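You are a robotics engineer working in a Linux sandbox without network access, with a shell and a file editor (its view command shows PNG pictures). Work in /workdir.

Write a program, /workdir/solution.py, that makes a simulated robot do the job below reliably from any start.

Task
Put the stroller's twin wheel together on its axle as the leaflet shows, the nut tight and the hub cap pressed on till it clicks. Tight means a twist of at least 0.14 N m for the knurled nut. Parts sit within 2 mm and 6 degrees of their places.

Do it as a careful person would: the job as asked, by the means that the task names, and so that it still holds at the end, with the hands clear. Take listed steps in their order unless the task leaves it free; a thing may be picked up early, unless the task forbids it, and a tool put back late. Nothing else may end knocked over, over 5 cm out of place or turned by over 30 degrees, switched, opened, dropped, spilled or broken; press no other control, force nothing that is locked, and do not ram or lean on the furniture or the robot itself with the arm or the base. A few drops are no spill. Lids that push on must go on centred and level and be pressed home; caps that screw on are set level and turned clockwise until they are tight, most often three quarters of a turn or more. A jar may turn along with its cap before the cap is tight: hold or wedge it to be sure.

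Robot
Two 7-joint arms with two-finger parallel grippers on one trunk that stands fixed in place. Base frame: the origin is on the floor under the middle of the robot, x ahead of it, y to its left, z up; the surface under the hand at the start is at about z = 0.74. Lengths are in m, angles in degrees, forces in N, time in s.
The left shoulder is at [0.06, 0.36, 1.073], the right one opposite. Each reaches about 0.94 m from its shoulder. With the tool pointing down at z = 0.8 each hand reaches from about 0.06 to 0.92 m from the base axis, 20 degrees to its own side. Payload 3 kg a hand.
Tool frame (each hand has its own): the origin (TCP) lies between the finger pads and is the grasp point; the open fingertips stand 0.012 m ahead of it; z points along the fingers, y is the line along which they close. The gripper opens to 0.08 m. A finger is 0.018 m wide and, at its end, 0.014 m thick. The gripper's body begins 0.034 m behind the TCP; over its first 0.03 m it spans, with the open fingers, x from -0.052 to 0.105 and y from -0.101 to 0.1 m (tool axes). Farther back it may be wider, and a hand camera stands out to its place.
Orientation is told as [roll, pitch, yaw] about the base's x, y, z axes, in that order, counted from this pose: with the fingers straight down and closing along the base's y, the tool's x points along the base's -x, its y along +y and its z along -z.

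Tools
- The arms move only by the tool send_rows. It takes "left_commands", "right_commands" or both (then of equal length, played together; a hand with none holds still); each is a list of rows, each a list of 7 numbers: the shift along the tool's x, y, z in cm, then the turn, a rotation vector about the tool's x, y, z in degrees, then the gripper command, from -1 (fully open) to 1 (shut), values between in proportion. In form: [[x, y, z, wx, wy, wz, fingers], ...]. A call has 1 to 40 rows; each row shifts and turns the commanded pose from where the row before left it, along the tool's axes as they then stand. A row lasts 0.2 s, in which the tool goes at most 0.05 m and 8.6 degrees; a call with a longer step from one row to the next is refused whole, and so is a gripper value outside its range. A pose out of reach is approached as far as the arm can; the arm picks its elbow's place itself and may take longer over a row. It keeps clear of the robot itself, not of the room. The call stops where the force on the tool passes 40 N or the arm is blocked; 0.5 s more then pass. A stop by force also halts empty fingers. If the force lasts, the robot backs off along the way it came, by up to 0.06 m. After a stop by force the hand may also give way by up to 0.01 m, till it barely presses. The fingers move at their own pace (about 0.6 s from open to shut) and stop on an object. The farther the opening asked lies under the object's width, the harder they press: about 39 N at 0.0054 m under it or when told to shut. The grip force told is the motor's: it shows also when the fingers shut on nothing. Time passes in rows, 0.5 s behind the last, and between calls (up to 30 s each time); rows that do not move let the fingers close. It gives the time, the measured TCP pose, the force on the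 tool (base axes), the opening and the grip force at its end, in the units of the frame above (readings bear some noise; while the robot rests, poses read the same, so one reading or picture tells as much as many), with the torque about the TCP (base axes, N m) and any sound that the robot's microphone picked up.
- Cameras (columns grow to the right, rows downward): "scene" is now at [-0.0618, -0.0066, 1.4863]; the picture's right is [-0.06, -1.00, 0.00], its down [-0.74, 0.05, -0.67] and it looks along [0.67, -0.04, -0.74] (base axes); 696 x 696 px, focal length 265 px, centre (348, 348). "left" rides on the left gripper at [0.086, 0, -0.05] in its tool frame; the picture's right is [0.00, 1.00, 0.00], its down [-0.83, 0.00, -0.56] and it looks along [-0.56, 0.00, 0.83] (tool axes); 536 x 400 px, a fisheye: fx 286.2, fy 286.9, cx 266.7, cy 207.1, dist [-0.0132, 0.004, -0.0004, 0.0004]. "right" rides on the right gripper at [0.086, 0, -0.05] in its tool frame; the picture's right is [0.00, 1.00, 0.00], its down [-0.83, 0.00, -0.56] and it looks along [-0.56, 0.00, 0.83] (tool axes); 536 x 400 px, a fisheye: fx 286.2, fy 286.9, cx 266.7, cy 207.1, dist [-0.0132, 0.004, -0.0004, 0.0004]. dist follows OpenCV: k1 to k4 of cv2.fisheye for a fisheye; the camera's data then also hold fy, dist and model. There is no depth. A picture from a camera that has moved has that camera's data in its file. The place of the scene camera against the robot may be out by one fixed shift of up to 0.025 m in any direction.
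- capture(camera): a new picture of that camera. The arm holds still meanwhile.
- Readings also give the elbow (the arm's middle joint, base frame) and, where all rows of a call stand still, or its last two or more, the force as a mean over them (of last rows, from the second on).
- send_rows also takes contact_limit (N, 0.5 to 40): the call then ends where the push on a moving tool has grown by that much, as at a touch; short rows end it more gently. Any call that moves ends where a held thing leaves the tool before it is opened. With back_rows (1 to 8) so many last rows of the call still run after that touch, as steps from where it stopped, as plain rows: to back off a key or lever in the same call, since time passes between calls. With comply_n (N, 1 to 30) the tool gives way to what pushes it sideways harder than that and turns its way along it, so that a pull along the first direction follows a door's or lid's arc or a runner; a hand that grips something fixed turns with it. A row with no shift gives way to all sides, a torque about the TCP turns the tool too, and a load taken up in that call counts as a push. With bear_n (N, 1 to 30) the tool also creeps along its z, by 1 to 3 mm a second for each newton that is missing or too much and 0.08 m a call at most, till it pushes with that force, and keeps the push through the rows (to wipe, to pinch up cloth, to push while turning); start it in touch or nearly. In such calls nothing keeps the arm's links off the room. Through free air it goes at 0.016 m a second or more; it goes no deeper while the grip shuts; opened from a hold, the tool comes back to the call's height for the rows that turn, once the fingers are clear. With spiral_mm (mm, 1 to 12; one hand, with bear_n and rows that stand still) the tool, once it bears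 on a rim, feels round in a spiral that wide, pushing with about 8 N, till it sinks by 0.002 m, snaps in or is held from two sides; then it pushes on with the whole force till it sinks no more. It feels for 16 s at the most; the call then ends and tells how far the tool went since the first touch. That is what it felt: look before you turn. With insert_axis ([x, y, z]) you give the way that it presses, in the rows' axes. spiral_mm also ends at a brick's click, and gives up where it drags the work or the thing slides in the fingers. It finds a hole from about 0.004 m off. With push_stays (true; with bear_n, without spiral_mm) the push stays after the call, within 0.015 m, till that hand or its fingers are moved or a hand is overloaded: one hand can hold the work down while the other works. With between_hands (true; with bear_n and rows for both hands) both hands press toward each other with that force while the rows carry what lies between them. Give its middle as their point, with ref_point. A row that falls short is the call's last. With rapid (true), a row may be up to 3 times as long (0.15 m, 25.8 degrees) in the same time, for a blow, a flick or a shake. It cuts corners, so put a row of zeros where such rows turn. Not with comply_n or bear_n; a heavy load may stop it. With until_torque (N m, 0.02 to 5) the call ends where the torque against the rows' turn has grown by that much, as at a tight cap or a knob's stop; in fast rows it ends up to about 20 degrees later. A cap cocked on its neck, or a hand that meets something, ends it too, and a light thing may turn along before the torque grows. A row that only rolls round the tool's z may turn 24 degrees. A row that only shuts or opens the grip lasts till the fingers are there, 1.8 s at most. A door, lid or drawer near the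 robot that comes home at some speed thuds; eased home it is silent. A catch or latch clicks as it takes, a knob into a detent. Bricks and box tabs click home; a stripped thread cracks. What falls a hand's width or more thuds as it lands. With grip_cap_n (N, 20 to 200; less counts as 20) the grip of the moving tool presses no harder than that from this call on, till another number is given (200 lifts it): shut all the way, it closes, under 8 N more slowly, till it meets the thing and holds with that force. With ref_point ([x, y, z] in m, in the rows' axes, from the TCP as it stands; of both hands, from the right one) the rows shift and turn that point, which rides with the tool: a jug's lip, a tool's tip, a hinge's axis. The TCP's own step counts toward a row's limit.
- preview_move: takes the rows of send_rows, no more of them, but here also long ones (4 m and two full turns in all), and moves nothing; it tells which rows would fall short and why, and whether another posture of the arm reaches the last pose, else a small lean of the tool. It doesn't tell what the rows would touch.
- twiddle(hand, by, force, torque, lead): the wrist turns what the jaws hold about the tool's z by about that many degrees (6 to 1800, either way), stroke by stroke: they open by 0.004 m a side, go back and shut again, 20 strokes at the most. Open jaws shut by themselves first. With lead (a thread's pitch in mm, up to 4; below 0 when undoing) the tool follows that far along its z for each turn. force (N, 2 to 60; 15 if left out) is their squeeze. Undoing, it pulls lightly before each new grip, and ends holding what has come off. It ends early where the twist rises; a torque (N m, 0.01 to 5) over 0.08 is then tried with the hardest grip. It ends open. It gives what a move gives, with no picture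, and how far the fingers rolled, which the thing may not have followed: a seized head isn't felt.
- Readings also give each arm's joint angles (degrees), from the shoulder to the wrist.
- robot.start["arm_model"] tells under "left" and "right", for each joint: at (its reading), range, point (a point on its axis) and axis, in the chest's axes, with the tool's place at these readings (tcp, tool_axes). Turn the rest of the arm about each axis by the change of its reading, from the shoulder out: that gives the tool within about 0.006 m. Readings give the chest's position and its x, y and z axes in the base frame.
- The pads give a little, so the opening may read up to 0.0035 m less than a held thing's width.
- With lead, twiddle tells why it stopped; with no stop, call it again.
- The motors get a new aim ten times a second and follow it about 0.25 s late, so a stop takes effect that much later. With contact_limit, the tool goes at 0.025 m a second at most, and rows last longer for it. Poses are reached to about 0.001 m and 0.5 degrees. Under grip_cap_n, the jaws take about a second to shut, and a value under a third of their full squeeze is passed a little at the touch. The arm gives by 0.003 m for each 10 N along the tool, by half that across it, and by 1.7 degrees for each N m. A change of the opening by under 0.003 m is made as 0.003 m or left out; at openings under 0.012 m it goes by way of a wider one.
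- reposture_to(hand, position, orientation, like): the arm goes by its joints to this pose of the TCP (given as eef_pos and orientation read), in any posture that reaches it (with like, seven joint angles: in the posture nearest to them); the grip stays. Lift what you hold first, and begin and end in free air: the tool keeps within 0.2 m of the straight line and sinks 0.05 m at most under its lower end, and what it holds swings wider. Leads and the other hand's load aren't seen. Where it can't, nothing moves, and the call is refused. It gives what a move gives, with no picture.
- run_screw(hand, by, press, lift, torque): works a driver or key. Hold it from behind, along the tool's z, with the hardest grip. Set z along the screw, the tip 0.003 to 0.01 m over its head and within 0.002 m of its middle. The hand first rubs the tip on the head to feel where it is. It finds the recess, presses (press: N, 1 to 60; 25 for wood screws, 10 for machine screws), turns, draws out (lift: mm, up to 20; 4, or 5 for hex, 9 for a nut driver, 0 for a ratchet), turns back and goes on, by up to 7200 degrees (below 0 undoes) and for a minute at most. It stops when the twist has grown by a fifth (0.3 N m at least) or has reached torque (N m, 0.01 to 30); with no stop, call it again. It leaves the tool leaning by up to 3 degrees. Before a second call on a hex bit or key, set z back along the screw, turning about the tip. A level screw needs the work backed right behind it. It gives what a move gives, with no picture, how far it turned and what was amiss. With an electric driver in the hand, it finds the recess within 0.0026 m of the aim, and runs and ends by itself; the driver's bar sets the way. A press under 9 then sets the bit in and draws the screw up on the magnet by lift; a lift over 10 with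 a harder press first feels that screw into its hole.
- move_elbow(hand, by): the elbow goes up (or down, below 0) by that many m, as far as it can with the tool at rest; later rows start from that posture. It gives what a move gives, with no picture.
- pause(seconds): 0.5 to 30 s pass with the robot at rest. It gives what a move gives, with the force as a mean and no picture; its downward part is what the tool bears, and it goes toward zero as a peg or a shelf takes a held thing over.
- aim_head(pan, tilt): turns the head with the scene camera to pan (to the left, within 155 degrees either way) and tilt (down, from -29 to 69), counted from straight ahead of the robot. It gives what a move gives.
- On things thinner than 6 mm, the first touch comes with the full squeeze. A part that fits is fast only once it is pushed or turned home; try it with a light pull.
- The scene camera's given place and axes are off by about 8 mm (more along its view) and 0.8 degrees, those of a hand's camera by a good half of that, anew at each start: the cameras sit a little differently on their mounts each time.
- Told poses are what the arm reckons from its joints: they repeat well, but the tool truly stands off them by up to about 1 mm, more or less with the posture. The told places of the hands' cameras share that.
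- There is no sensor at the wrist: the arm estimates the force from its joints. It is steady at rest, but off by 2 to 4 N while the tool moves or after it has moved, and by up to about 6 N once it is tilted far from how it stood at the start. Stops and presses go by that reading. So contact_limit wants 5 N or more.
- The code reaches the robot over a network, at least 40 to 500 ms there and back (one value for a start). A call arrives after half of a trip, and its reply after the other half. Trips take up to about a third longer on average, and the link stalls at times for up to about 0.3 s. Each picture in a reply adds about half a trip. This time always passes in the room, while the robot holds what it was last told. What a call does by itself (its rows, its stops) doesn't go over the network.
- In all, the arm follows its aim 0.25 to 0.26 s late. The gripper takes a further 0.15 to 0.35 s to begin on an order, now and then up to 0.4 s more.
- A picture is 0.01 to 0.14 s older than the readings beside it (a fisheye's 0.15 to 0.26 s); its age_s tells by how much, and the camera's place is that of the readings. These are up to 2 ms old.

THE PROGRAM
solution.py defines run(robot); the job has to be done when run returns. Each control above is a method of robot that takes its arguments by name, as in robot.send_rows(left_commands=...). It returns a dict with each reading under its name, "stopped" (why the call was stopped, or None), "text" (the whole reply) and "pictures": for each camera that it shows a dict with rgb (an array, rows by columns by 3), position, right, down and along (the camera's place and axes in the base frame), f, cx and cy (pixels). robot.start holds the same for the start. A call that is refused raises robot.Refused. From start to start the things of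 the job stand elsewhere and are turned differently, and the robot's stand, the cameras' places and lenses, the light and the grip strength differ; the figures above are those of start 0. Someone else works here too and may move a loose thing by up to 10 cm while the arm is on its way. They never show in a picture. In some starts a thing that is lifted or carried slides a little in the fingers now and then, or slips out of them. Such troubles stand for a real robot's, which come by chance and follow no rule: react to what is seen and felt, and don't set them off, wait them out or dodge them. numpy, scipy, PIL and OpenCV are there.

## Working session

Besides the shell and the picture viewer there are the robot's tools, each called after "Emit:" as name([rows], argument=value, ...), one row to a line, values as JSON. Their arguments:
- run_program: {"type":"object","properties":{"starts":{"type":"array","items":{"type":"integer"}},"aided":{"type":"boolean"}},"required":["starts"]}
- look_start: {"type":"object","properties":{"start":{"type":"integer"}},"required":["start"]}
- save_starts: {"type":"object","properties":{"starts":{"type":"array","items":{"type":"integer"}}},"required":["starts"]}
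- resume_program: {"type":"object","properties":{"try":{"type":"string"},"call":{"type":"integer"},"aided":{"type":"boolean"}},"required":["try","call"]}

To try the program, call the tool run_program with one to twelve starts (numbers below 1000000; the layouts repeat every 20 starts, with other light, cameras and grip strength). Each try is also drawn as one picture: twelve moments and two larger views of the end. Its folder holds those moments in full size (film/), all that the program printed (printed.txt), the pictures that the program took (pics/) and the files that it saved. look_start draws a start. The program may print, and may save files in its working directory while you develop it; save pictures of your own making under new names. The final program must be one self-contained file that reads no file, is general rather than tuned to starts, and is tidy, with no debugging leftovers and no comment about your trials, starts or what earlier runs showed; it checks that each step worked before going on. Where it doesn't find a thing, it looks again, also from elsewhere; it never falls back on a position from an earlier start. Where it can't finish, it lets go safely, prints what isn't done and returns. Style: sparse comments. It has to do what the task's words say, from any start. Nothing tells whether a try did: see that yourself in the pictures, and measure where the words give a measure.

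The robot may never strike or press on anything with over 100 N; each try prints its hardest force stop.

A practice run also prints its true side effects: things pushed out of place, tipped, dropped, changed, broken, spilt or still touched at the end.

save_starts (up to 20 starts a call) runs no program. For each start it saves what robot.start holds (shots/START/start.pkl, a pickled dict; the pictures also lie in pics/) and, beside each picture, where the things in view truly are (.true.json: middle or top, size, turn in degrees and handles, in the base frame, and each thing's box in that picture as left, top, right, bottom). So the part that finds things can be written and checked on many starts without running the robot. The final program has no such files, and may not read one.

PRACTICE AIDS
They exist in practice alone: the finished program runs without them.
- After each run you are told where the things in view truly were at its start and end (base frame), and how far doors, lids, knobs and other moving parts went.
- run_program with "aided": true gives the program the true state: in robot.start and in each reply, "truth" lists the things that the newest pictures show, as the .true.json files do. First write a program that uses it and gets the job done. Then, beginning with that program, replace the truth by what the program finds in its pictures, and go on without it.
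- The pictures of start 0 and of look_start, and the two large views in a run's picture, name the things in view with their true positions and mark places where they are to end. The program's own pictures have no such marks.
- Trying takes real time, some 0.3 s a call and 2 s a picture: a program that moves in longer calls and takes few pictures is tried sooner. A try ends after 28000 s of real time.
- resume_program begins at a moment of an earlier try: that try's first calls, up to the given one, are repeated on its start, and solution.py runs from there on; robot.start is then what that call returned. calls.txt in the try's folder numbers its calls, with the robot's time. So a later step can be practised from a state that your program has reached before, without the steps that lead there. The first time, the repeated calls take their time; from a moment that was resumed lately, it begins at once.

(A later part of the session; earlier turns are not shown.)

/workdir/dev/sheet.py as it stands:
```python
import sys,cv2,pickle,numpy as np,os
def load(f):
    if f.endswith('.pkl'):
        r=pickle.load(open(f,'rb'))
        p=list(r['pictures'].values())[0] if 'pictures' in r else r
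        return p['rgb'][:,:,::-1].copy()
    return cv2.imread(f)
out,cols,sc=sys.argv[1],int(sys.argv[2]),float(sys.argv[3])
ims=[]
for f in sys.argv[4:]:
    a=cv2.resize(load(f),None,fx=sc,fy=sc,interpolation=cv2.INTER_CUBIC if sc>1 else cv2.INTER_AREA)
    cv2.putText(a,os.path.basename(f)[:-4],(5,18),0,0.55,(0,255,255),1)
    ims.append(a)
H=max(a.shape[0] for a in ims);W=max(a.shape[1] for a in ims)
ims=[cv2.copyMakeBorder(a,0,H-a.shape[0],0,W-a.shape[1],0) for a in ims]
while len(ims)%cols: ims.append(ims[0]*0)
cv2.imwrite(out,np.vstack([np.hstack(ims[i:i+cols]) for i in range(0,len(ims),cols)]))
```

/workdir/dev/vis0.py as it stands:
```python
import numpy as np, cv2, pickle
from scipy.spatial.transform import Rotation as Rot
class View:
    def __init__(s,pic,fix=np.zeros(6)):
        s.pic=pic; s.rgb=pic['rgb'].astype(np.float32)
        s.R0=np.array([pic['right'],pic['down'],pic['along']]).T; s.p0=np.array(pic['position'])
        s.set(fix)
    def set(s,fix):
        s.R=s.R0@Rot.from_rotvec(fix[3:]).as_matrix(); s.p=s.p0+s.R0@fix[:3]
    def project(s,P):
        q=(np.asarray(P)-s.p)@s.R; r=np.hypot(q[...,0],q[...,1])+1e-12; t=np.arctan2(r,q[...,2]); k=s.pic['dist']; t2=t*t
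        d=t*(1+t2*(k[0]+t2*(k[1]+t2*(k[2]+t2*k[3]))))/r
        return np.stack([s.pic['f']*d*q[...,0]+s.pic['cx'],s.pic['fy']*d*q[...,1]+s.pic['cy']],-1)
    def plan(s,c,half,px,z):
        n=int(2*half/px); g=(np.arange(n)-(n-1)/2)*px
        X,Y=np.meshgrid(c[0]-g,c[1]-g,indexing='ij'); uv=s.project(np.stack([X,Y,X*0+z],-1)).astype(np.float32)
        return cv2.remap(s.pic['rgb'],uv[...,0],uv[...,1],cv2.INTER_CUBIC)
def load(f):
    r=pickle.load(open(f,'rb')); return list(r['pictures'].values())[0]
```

View /workdir/dev/a.png

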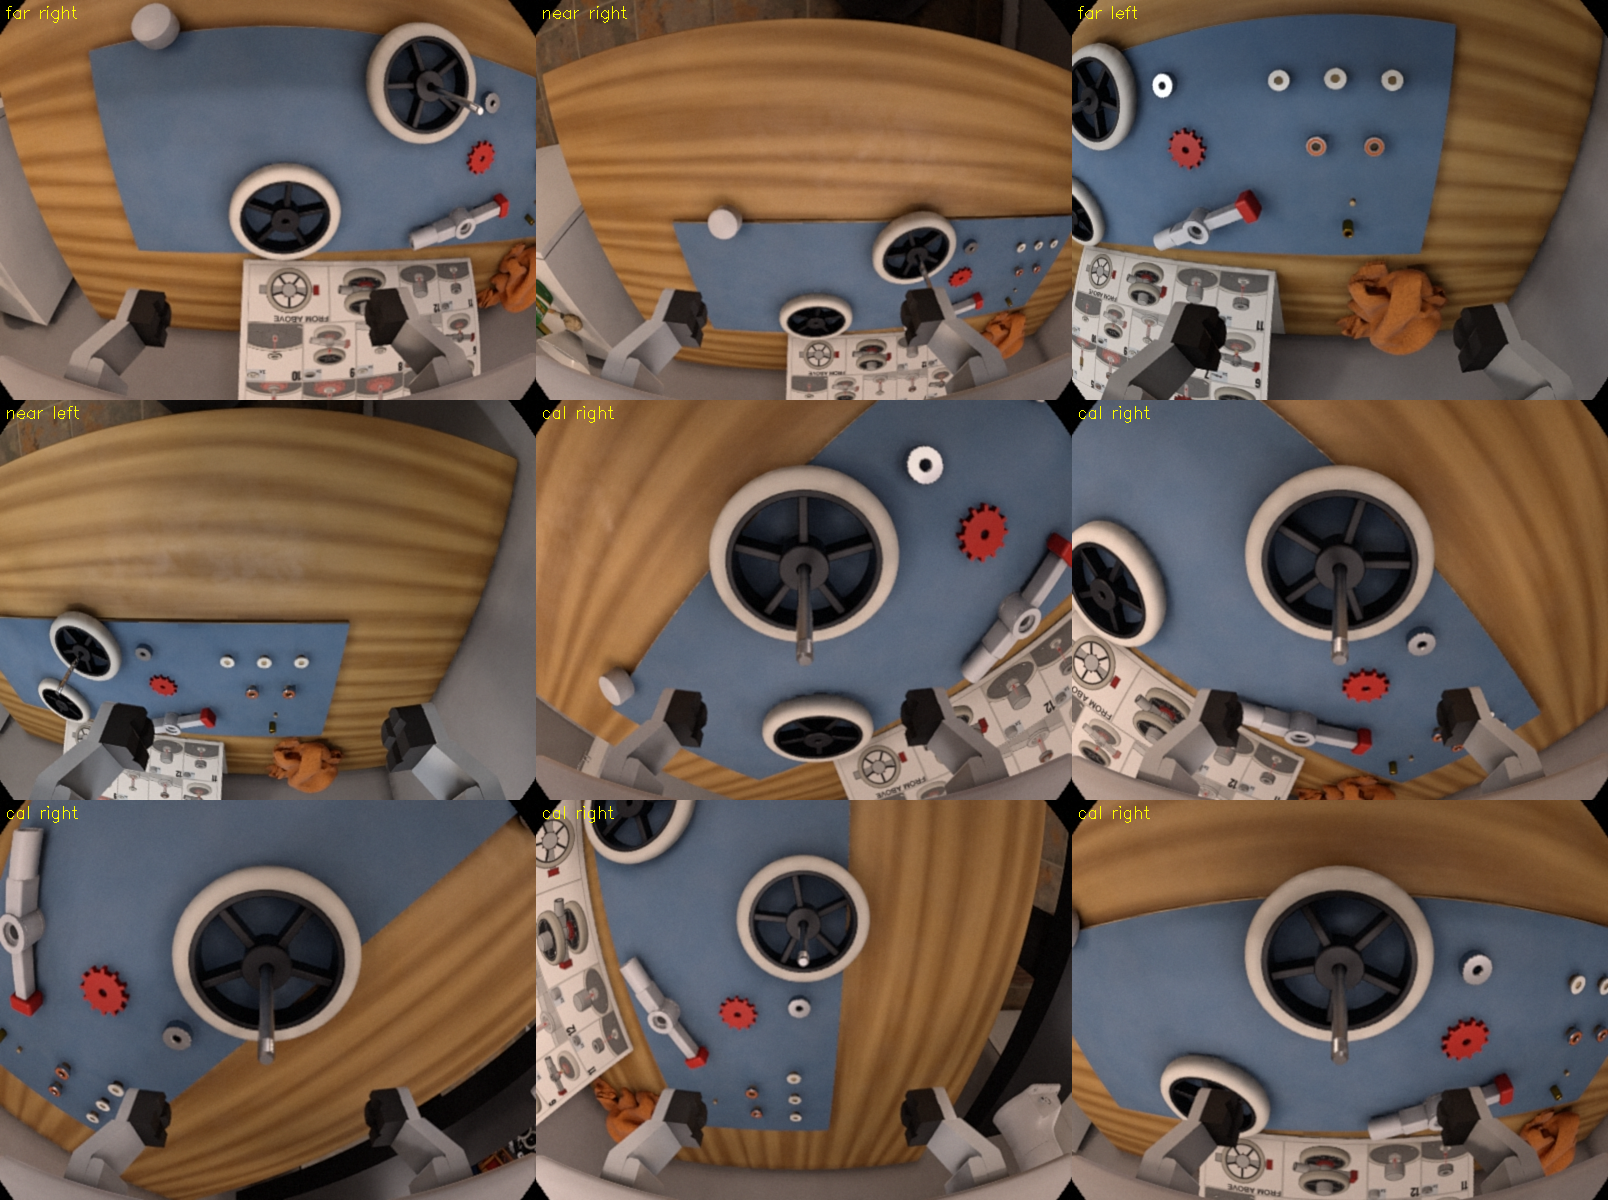

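View /workdir/dev/b.png

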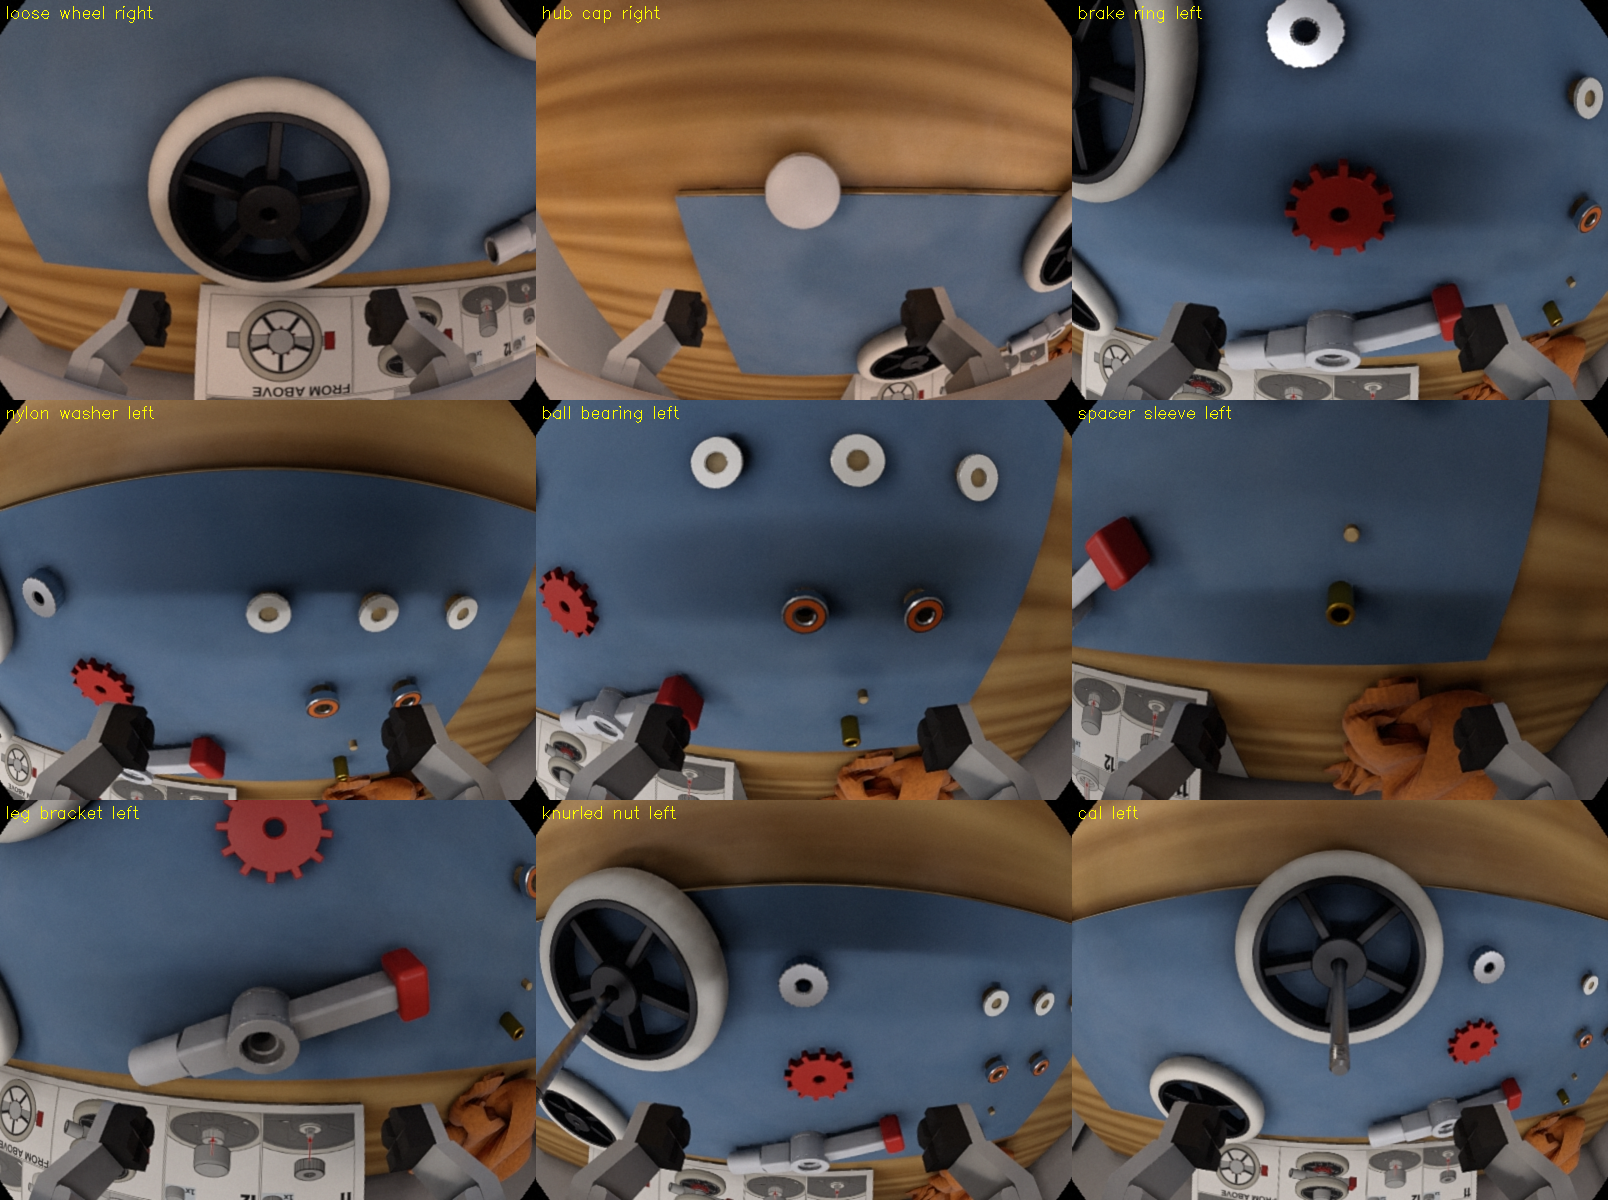

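```bash
cd /workdir && python3 - <<'E'
import pickle,numpy as np,cv2,glob
ims=[]
for f in sorted(glob.glob('runs/013_*/data.pkl')):
    d=pickle.load(open(f,'rb'))
    v=d['views'][2]
    a=v['pic']['rgb'][:,:,::-1].copy(); cv2.putText(a,f[9:17],(5,18),0,0.55,(0,255,255),1); ims.append(a)
cv2.imwrite('dev/a.png',np.vstack([np.hstack(ims[k:k+3]) for k in (0,3,6)]))
for i in range(20):
    s=pickle.load(open(f'shots/{i}/start.pkl','rb'))
E
python3 - <<'E'
import json,glob
for i in range(20):
    T={}
    for f in glob.glob(f'/workdir/shots/{i}/pics/*.true.json'):
        j=json.load(open(f))
        L=j if isinstance(j,list) else j.get('things',j)
        for t in L:
            if 'centre' in t and t['name'] not in('nylon washer','ball bearing'): T[t['name']]=t
    print(i,' | '.join(f"{k.split()[-1][:4] if k!='axle wheel' else 'AX'} {T[k]['centre'][0]:.2f},{T[k]['centre'][1]:.2f} y{T[k]['yaw']:.0f}"+(f" t{T[k]['tilt']}" if T[k]['tilt'] else '') for k in ['blue work board','axle wheel','brake ring','spacer sleeve','leg bracket','loose wheel','knurled nut','hub cap'] if k in T))
E
```

```text
0 boar 0.66,-0.01 y-90 | AX 0.62,-0.01 y-90 | ring 0.48,0.01 y44 | slee 0.78,0.26 y-20 | brac 0.76,0.02 y-104 | whee 0.69,-0.21 y-70 | nut 0.56,0.09 y163 | cap 0.56,-0.41 y-38
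1 boar 0.71,-0.07 y-90 | AX 0.61,-0.09 y-99 | ring 0.69,0.04 y87 | slee 0.80,0.23 y-105 | brac 0.80,0.04 y-68 | whee 0.78,-0.24 y85 | nut 0.61,0.03 y64 | cap 0.55,-0.37 y131 t22
2 boar 0.76,-0.01 y-90 | AX 0.72,-0.01 y-90 | ring 0.55,0.05 y43 | slee 0.80,0.28 y178 | brac 0.85,0.11 y85 | whee 0.85,-0.21 y-175 | nut 0.57,-0.11 y-165 | cap 0.63,-0.35 y-158
3 boar 0.71,0.04 y-90 | AX 0.67,0.04 y-90 | ring 0.58,0.17 y-171 | slee 0.87,0.26 y-91 t90 | brac 0.82,0.14 y108 | whee 0.77,-0.18 y-122 | nut 0.55,-0.04 y58 t37 | cap 0.71,-0.32 y47
4 boar 0.66,-0.07 y-90 | AX 0.62,-0.07 y-90 | ring 0.62,0.08 y-56 | slee 0.76,0.19 y159 | brac 0.78,0.04 y-103 | whee 0.69,-0.27 y-70 | nut 0.52,-0.10 y-42 | cap 0.53,-0.42 y-70
5 boar 0.66,-0.01 y-90 | AX 0.60,-0.00 y89 | ring 0.43,0.05 y-163 | slee 0.60,0.17 y-71 | brac 0.77,0.19 y86 | whee 0.67,-0.20 y30 | nut 0.51,-0.13 y51 | cap 0.49,-0.32 y-166 t15
6 boar 0.66,-0.07 y-90 | AX 0.48,-0.12 y-137 t7 | ring 0.41,0.03 y23 | slee 0.63,0.15 y81 | brac 0.71,0.06 y-14 | whee 0.69,-0.27 y-70 | nut 0.51,0.02 y118 | cap 0.57,-0.42 y104
7 boar 0.71,-0.07 y-90 | AX 0.60,-0.04 y-87 | ring 0.69,0.08 y-84 | slee 0.76,0.19 y20 | brac 0.83,0.07 y-107 | whee 0.79,-0.23 y84 | nut 0.49,-0.10 y118 | cap 0.68,-0.37 y93
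8 boar 0.76,-0.01 y-90 | AX 0.58,0.07 y138 t6 | ring 0.55,-0.10 y91 | slee 0.72,0.19 y-102 | brac 0.85,0.15 y85 | whee 0.81,-0.18 y89 | nut 0.70,-0.11 y59 | cap 0.62,-0.38 y66
9 boar 0.66,-0.07 y-90 | AX 0.62,-0.07 y-90 | ring 0.37,-0.02 y60 | slee 0.61,0.20 y9 | brac 0.77,-0.05 y114 | whee 0.72,-0.28 y126 | nut 0.52,-0.04 y-86 | cap 0.55,-0.42 y-164
10 boar 0.71,-0.07 y-90 | AX 0.53,-0.07 y-85 t7 | ring 0.65,0.08 y-54 | slee 0.75,0.18 y-69 | brac 0.84,0.10 y-93 | whee 0.76,-0.16 y-152 | nut 0.62,-0.21 y-90 | cap 0.65,-0.43 y-170
11 boar 0.71,-0.07 y-90 | AX 0.67,-0.07 y-90 | ring 0.57,0.07 y75 | slee 0.83,0.20 y-113 | brac 0.81,0.02 y80 | whee 0.77,-0.26 y-116 | nut 0.51,-0.08 y68 | cap 0.59,-0.38 y150
12 boar 0.71,-0.07 y-90 | AX 0.67,-0.07 y-90 | ring 0.49,-0.08 y110 | slee 0.70,0.07 y-13 | brac 0.78,0.08 y-82 | whee 0.72,-0.24 y7 | nut 0.52,-0.01 y-32 | cap 0.56,-0.39 y22
13 boar 0.66,-0.01 y-90 | AX 0.59,0.01 y-178 | ring 0.50,0.14 y135 t17 | slee 0.79,0.21 y110 | brac 0.76,0.04 y-118 | whee 0.72,-0.18 y77 | nut 0.54,-0.10 y165 | cap 0.60,-0.35 y94
14 boar 0.71,-0.07 y-89 | AX 0.67,-0.07 y-89 | ring 0.54,0.05 y-71 t15 | slee 0.78,0.28 y136 | brac 0.81,0.03 y-76 | whee 0.80,-0.27 y91 | nut 0.55,-0.09 y-87 t33 | cap 0.68,-0.45 y-109
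15 boar 0.76,-0.01 y-90 | AX 0.59,-0.14 y-167 t8 | ring 0.67,0.10 y2 | slee 0.88,0.29 y-147 | brac 0.79,-0.02 y7 | whee 0.79,-0.21 y-70 | nut 0.62,0.02 y108 | cap 0.70,-0.37 y90
16 boar 0.66,-0.07 y-90 | AX 0.49,-0.06 y-65 t8 | ring 0.56,0.09 y-70 | slee 0.73,0.33 y-73 | brac 0.78,-0.07 y78 | whee 0.68,-0.28 y-178 | nut 0.62,-0.05 y-16 | cap 0.58,-0.43 y-73
17 boar 0.71,-0.07 y-90 | AX 0.67,-0.07 y-90 | ring 0.67,0.09 y-18 | slee 0.83,0.17 y-16 | brac 0.78,0.08 y-82 | whee 0.74,-0.27 y-70 | nut 0.50,-0.06 y58 | cap 0.59,-0.35 y-144
18 boar 0.71,-0.06 y-89 | AX 0.52,-0.02 y-22 t6 | ring 0.69,0.08 y-141 | slee 0.80,0.29 y45 | brac 0.83,0.04 y79 | whee 0.78,-0.19 y-167 | nut 0.61,-0.18 y-146 | cap 0.60,-0.38 y42
19 boar 0.66,-0.07 y-90 | AX 0.62,-0.07 y-90 | ring 0.53,0.05 y-88 | slee 0.57,0.11 y127 | brac 0.77,0.06 y-110 | whee 0.72,-0.27 y-163 | nut 0.50,-0.16 y93 t33 | cap 0.50,-0.37 y-88 t18
```

View /workdir/dev/a.png

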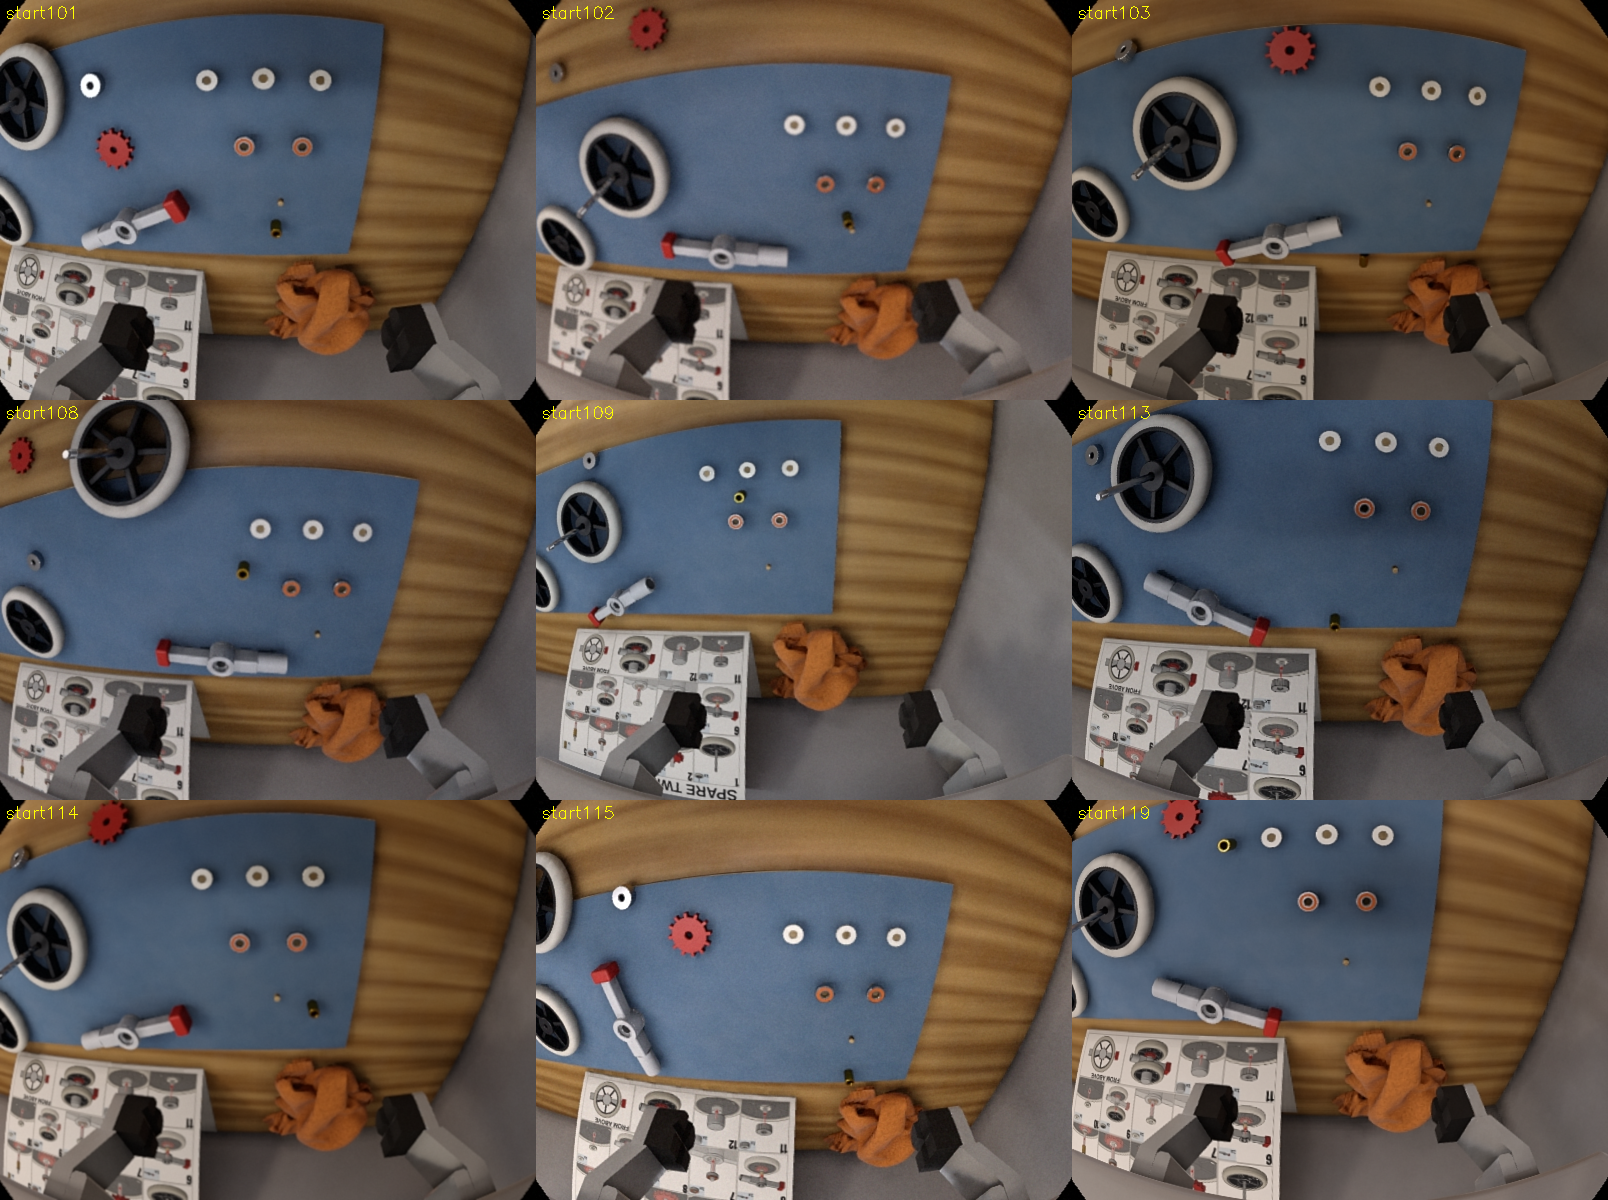

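```bash
cd /workdir && ls runs/006_start0 runs/008_start0 runs/009_start0 runs/010_start0 runs/012_start0 | grep -v -e film -e txt -e pics | tr '\n' ' ' && python3 - <<'E'
import pickle,numpy as np,cv2,glob,sys
sys.path.insert(0,'dev')
from vis0 import View
rows=[]
for name,half in (('brake ring',75),('nylon washer',37),('ball bearing',37),('spacer sleeve',37),('knurled nut',45),('hub cap',62),('leg bracket',62)):
    row=[]
    for f in sorted(glob.glob('runs/013_*/data.pkl'))[:8]:
        d=pickle.load(open(f,'rb'))
        im=np.zeros((200,200,3),np.uint8)
        for v in d['views']:
            if v['tag']==name:
                ts=[t for t in v['truth'] if t['name']==name]
                if not ts: continue
                t=min(ts,key=lambda t:np.hypot(*(np.array(t['centre'])-v['pose'][0])[:2]))
                uv=View(v['pic']).project(np.array(t['centre']))
                im=cv2.resize(cv2.getRectSubPix(v['pic']['rgb'],(2*half,2*half),tuple(map(float,uv))),(200,200),interpolation=cv2.INTER_CUBIC)[:,:,::-1]
        row.append(im)
    rows.append(np.hstack(row))
cv2.imwrite('dev/a.png',np.vstack(rows))
E
```

```text
runs/006_start0: shot_01_hover.pkl shot_02_near.pkl shot_03_down.pkl shot_04_after.pkl shot_05_hover.pkl shot_06_near.pkl shot_07_down.pkl shot_08_after.pkl shot_09_hover.pkl shot_10_near.pkl shot_11_down.pkl shot_12_after.pkl shot_13_hover.pkl shot_14_near.pkl shot_15_down.pkl shot_16_after.pkl solution.py  runs/008_start0: shot_01_tip.pkl shot_02_fing.pkl shot_03_fing.pkl shot_04_fing.pkl shot_05_ball bearing.pkl shot_06_put.pkl shot_07_ball bearing.pkl shot_08_put.pkl shot_09_ball bearing.pkl shot_10_put.pkl shot_11_ball bearing.pkl shot_12_put.pkl shot_13_ball bearing.pkl shot_14_put.pkl shot_15_ball bearing.pkl shot_16_put.pkl shot_17_ball bearing.pkl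 shot_18_put.pkl shot_19_ball bearing.pkl shot_20_put.pkl shot_21_nylon washer.pkl shot_22_put.pkl shot_23_nylon washer.pkl shot_24_put.pkl shot_25_nylon washer.pkl shot_26_put.pkl shot_27_nylon washer.pkl shot_28_put.pkl shot_29_nylon washer.pkl shot_30_put.pkl shot_31_nylon washer.pkl shot_32_put.pkl solution.py  runs/009_start0: shot_01_hover.pkl shot_02_down.pkl shot_03_after.pkl shot_04_hover.pkl shot_05_down.pkl shot_06_after.pkl shot_07_hover.pkl shot_08_down.pkl shot_09_after.pkl shot_10_hover.pkl shot_11_down.pkl shot_12_after.pkl shot_13_hover.pkl shot_14_down.pkl shot_15_after.pkl shot_16_hover.pkl shot_17_down.pkl solution.py  runs/010_start0: shot_01_hover.pkl shot_02_down.pkl shot_03_tw.pkl shot_04_tw.pkl shot_05_tw.pkl shot_06_tw.pkl solution.py  runs/012_start0: shot_01_hover.pkl shot_02_down.pkl shot_03_down.pkl shot_04_down.pkl shot_05_down.pkl shot_06_down.pkl shot_07_after.pkl shot_08_p.pkl shot_09_p.pkl shot_10_p.pkl solution.py 
```

View /workdir/dev/a.png

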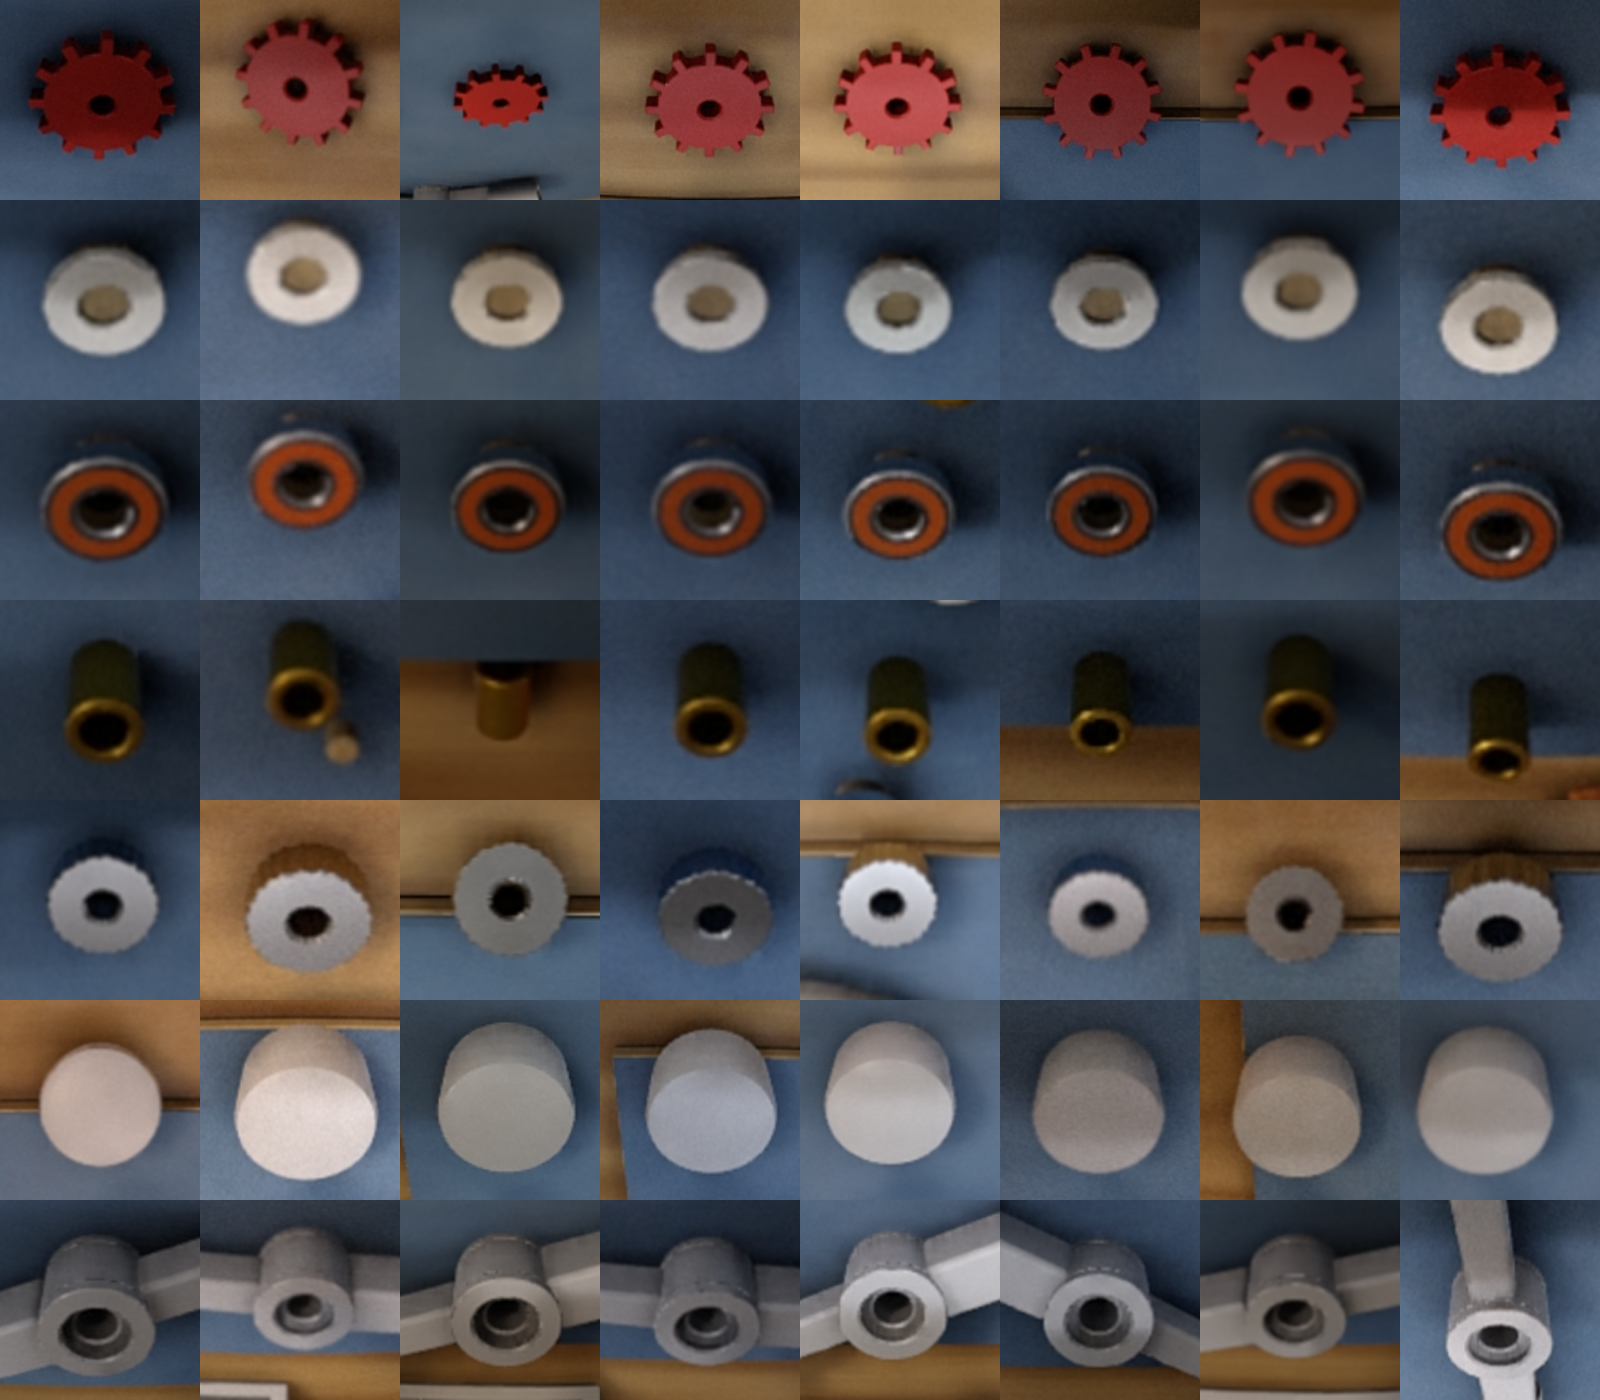

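```bash
cd /workdir && python3 dev/sheet.py dev/a.png 3 1 runs/006_start0/shot_01_hover.pkl runs/006_start0/shot_05_hover.pkl runs/006_start0/shot_09_hover.pkl runs/006_start0/shot_13_hover.pkl runs/009_start0/shot_01_hover.pkl runs/009_start0/shot_10_hover.pkl runs/009_start0/shot_13_hover.pkl runs/009_start0/shot_16_hover.pkl runs/012_start0/shot_01_hover.pkl runs/006_start0/shot_16_after.pkl runs/009_start0/shot_06_after.pkl runs/009_start0/shot_15_after.pkl
```

```text
(no output)
```

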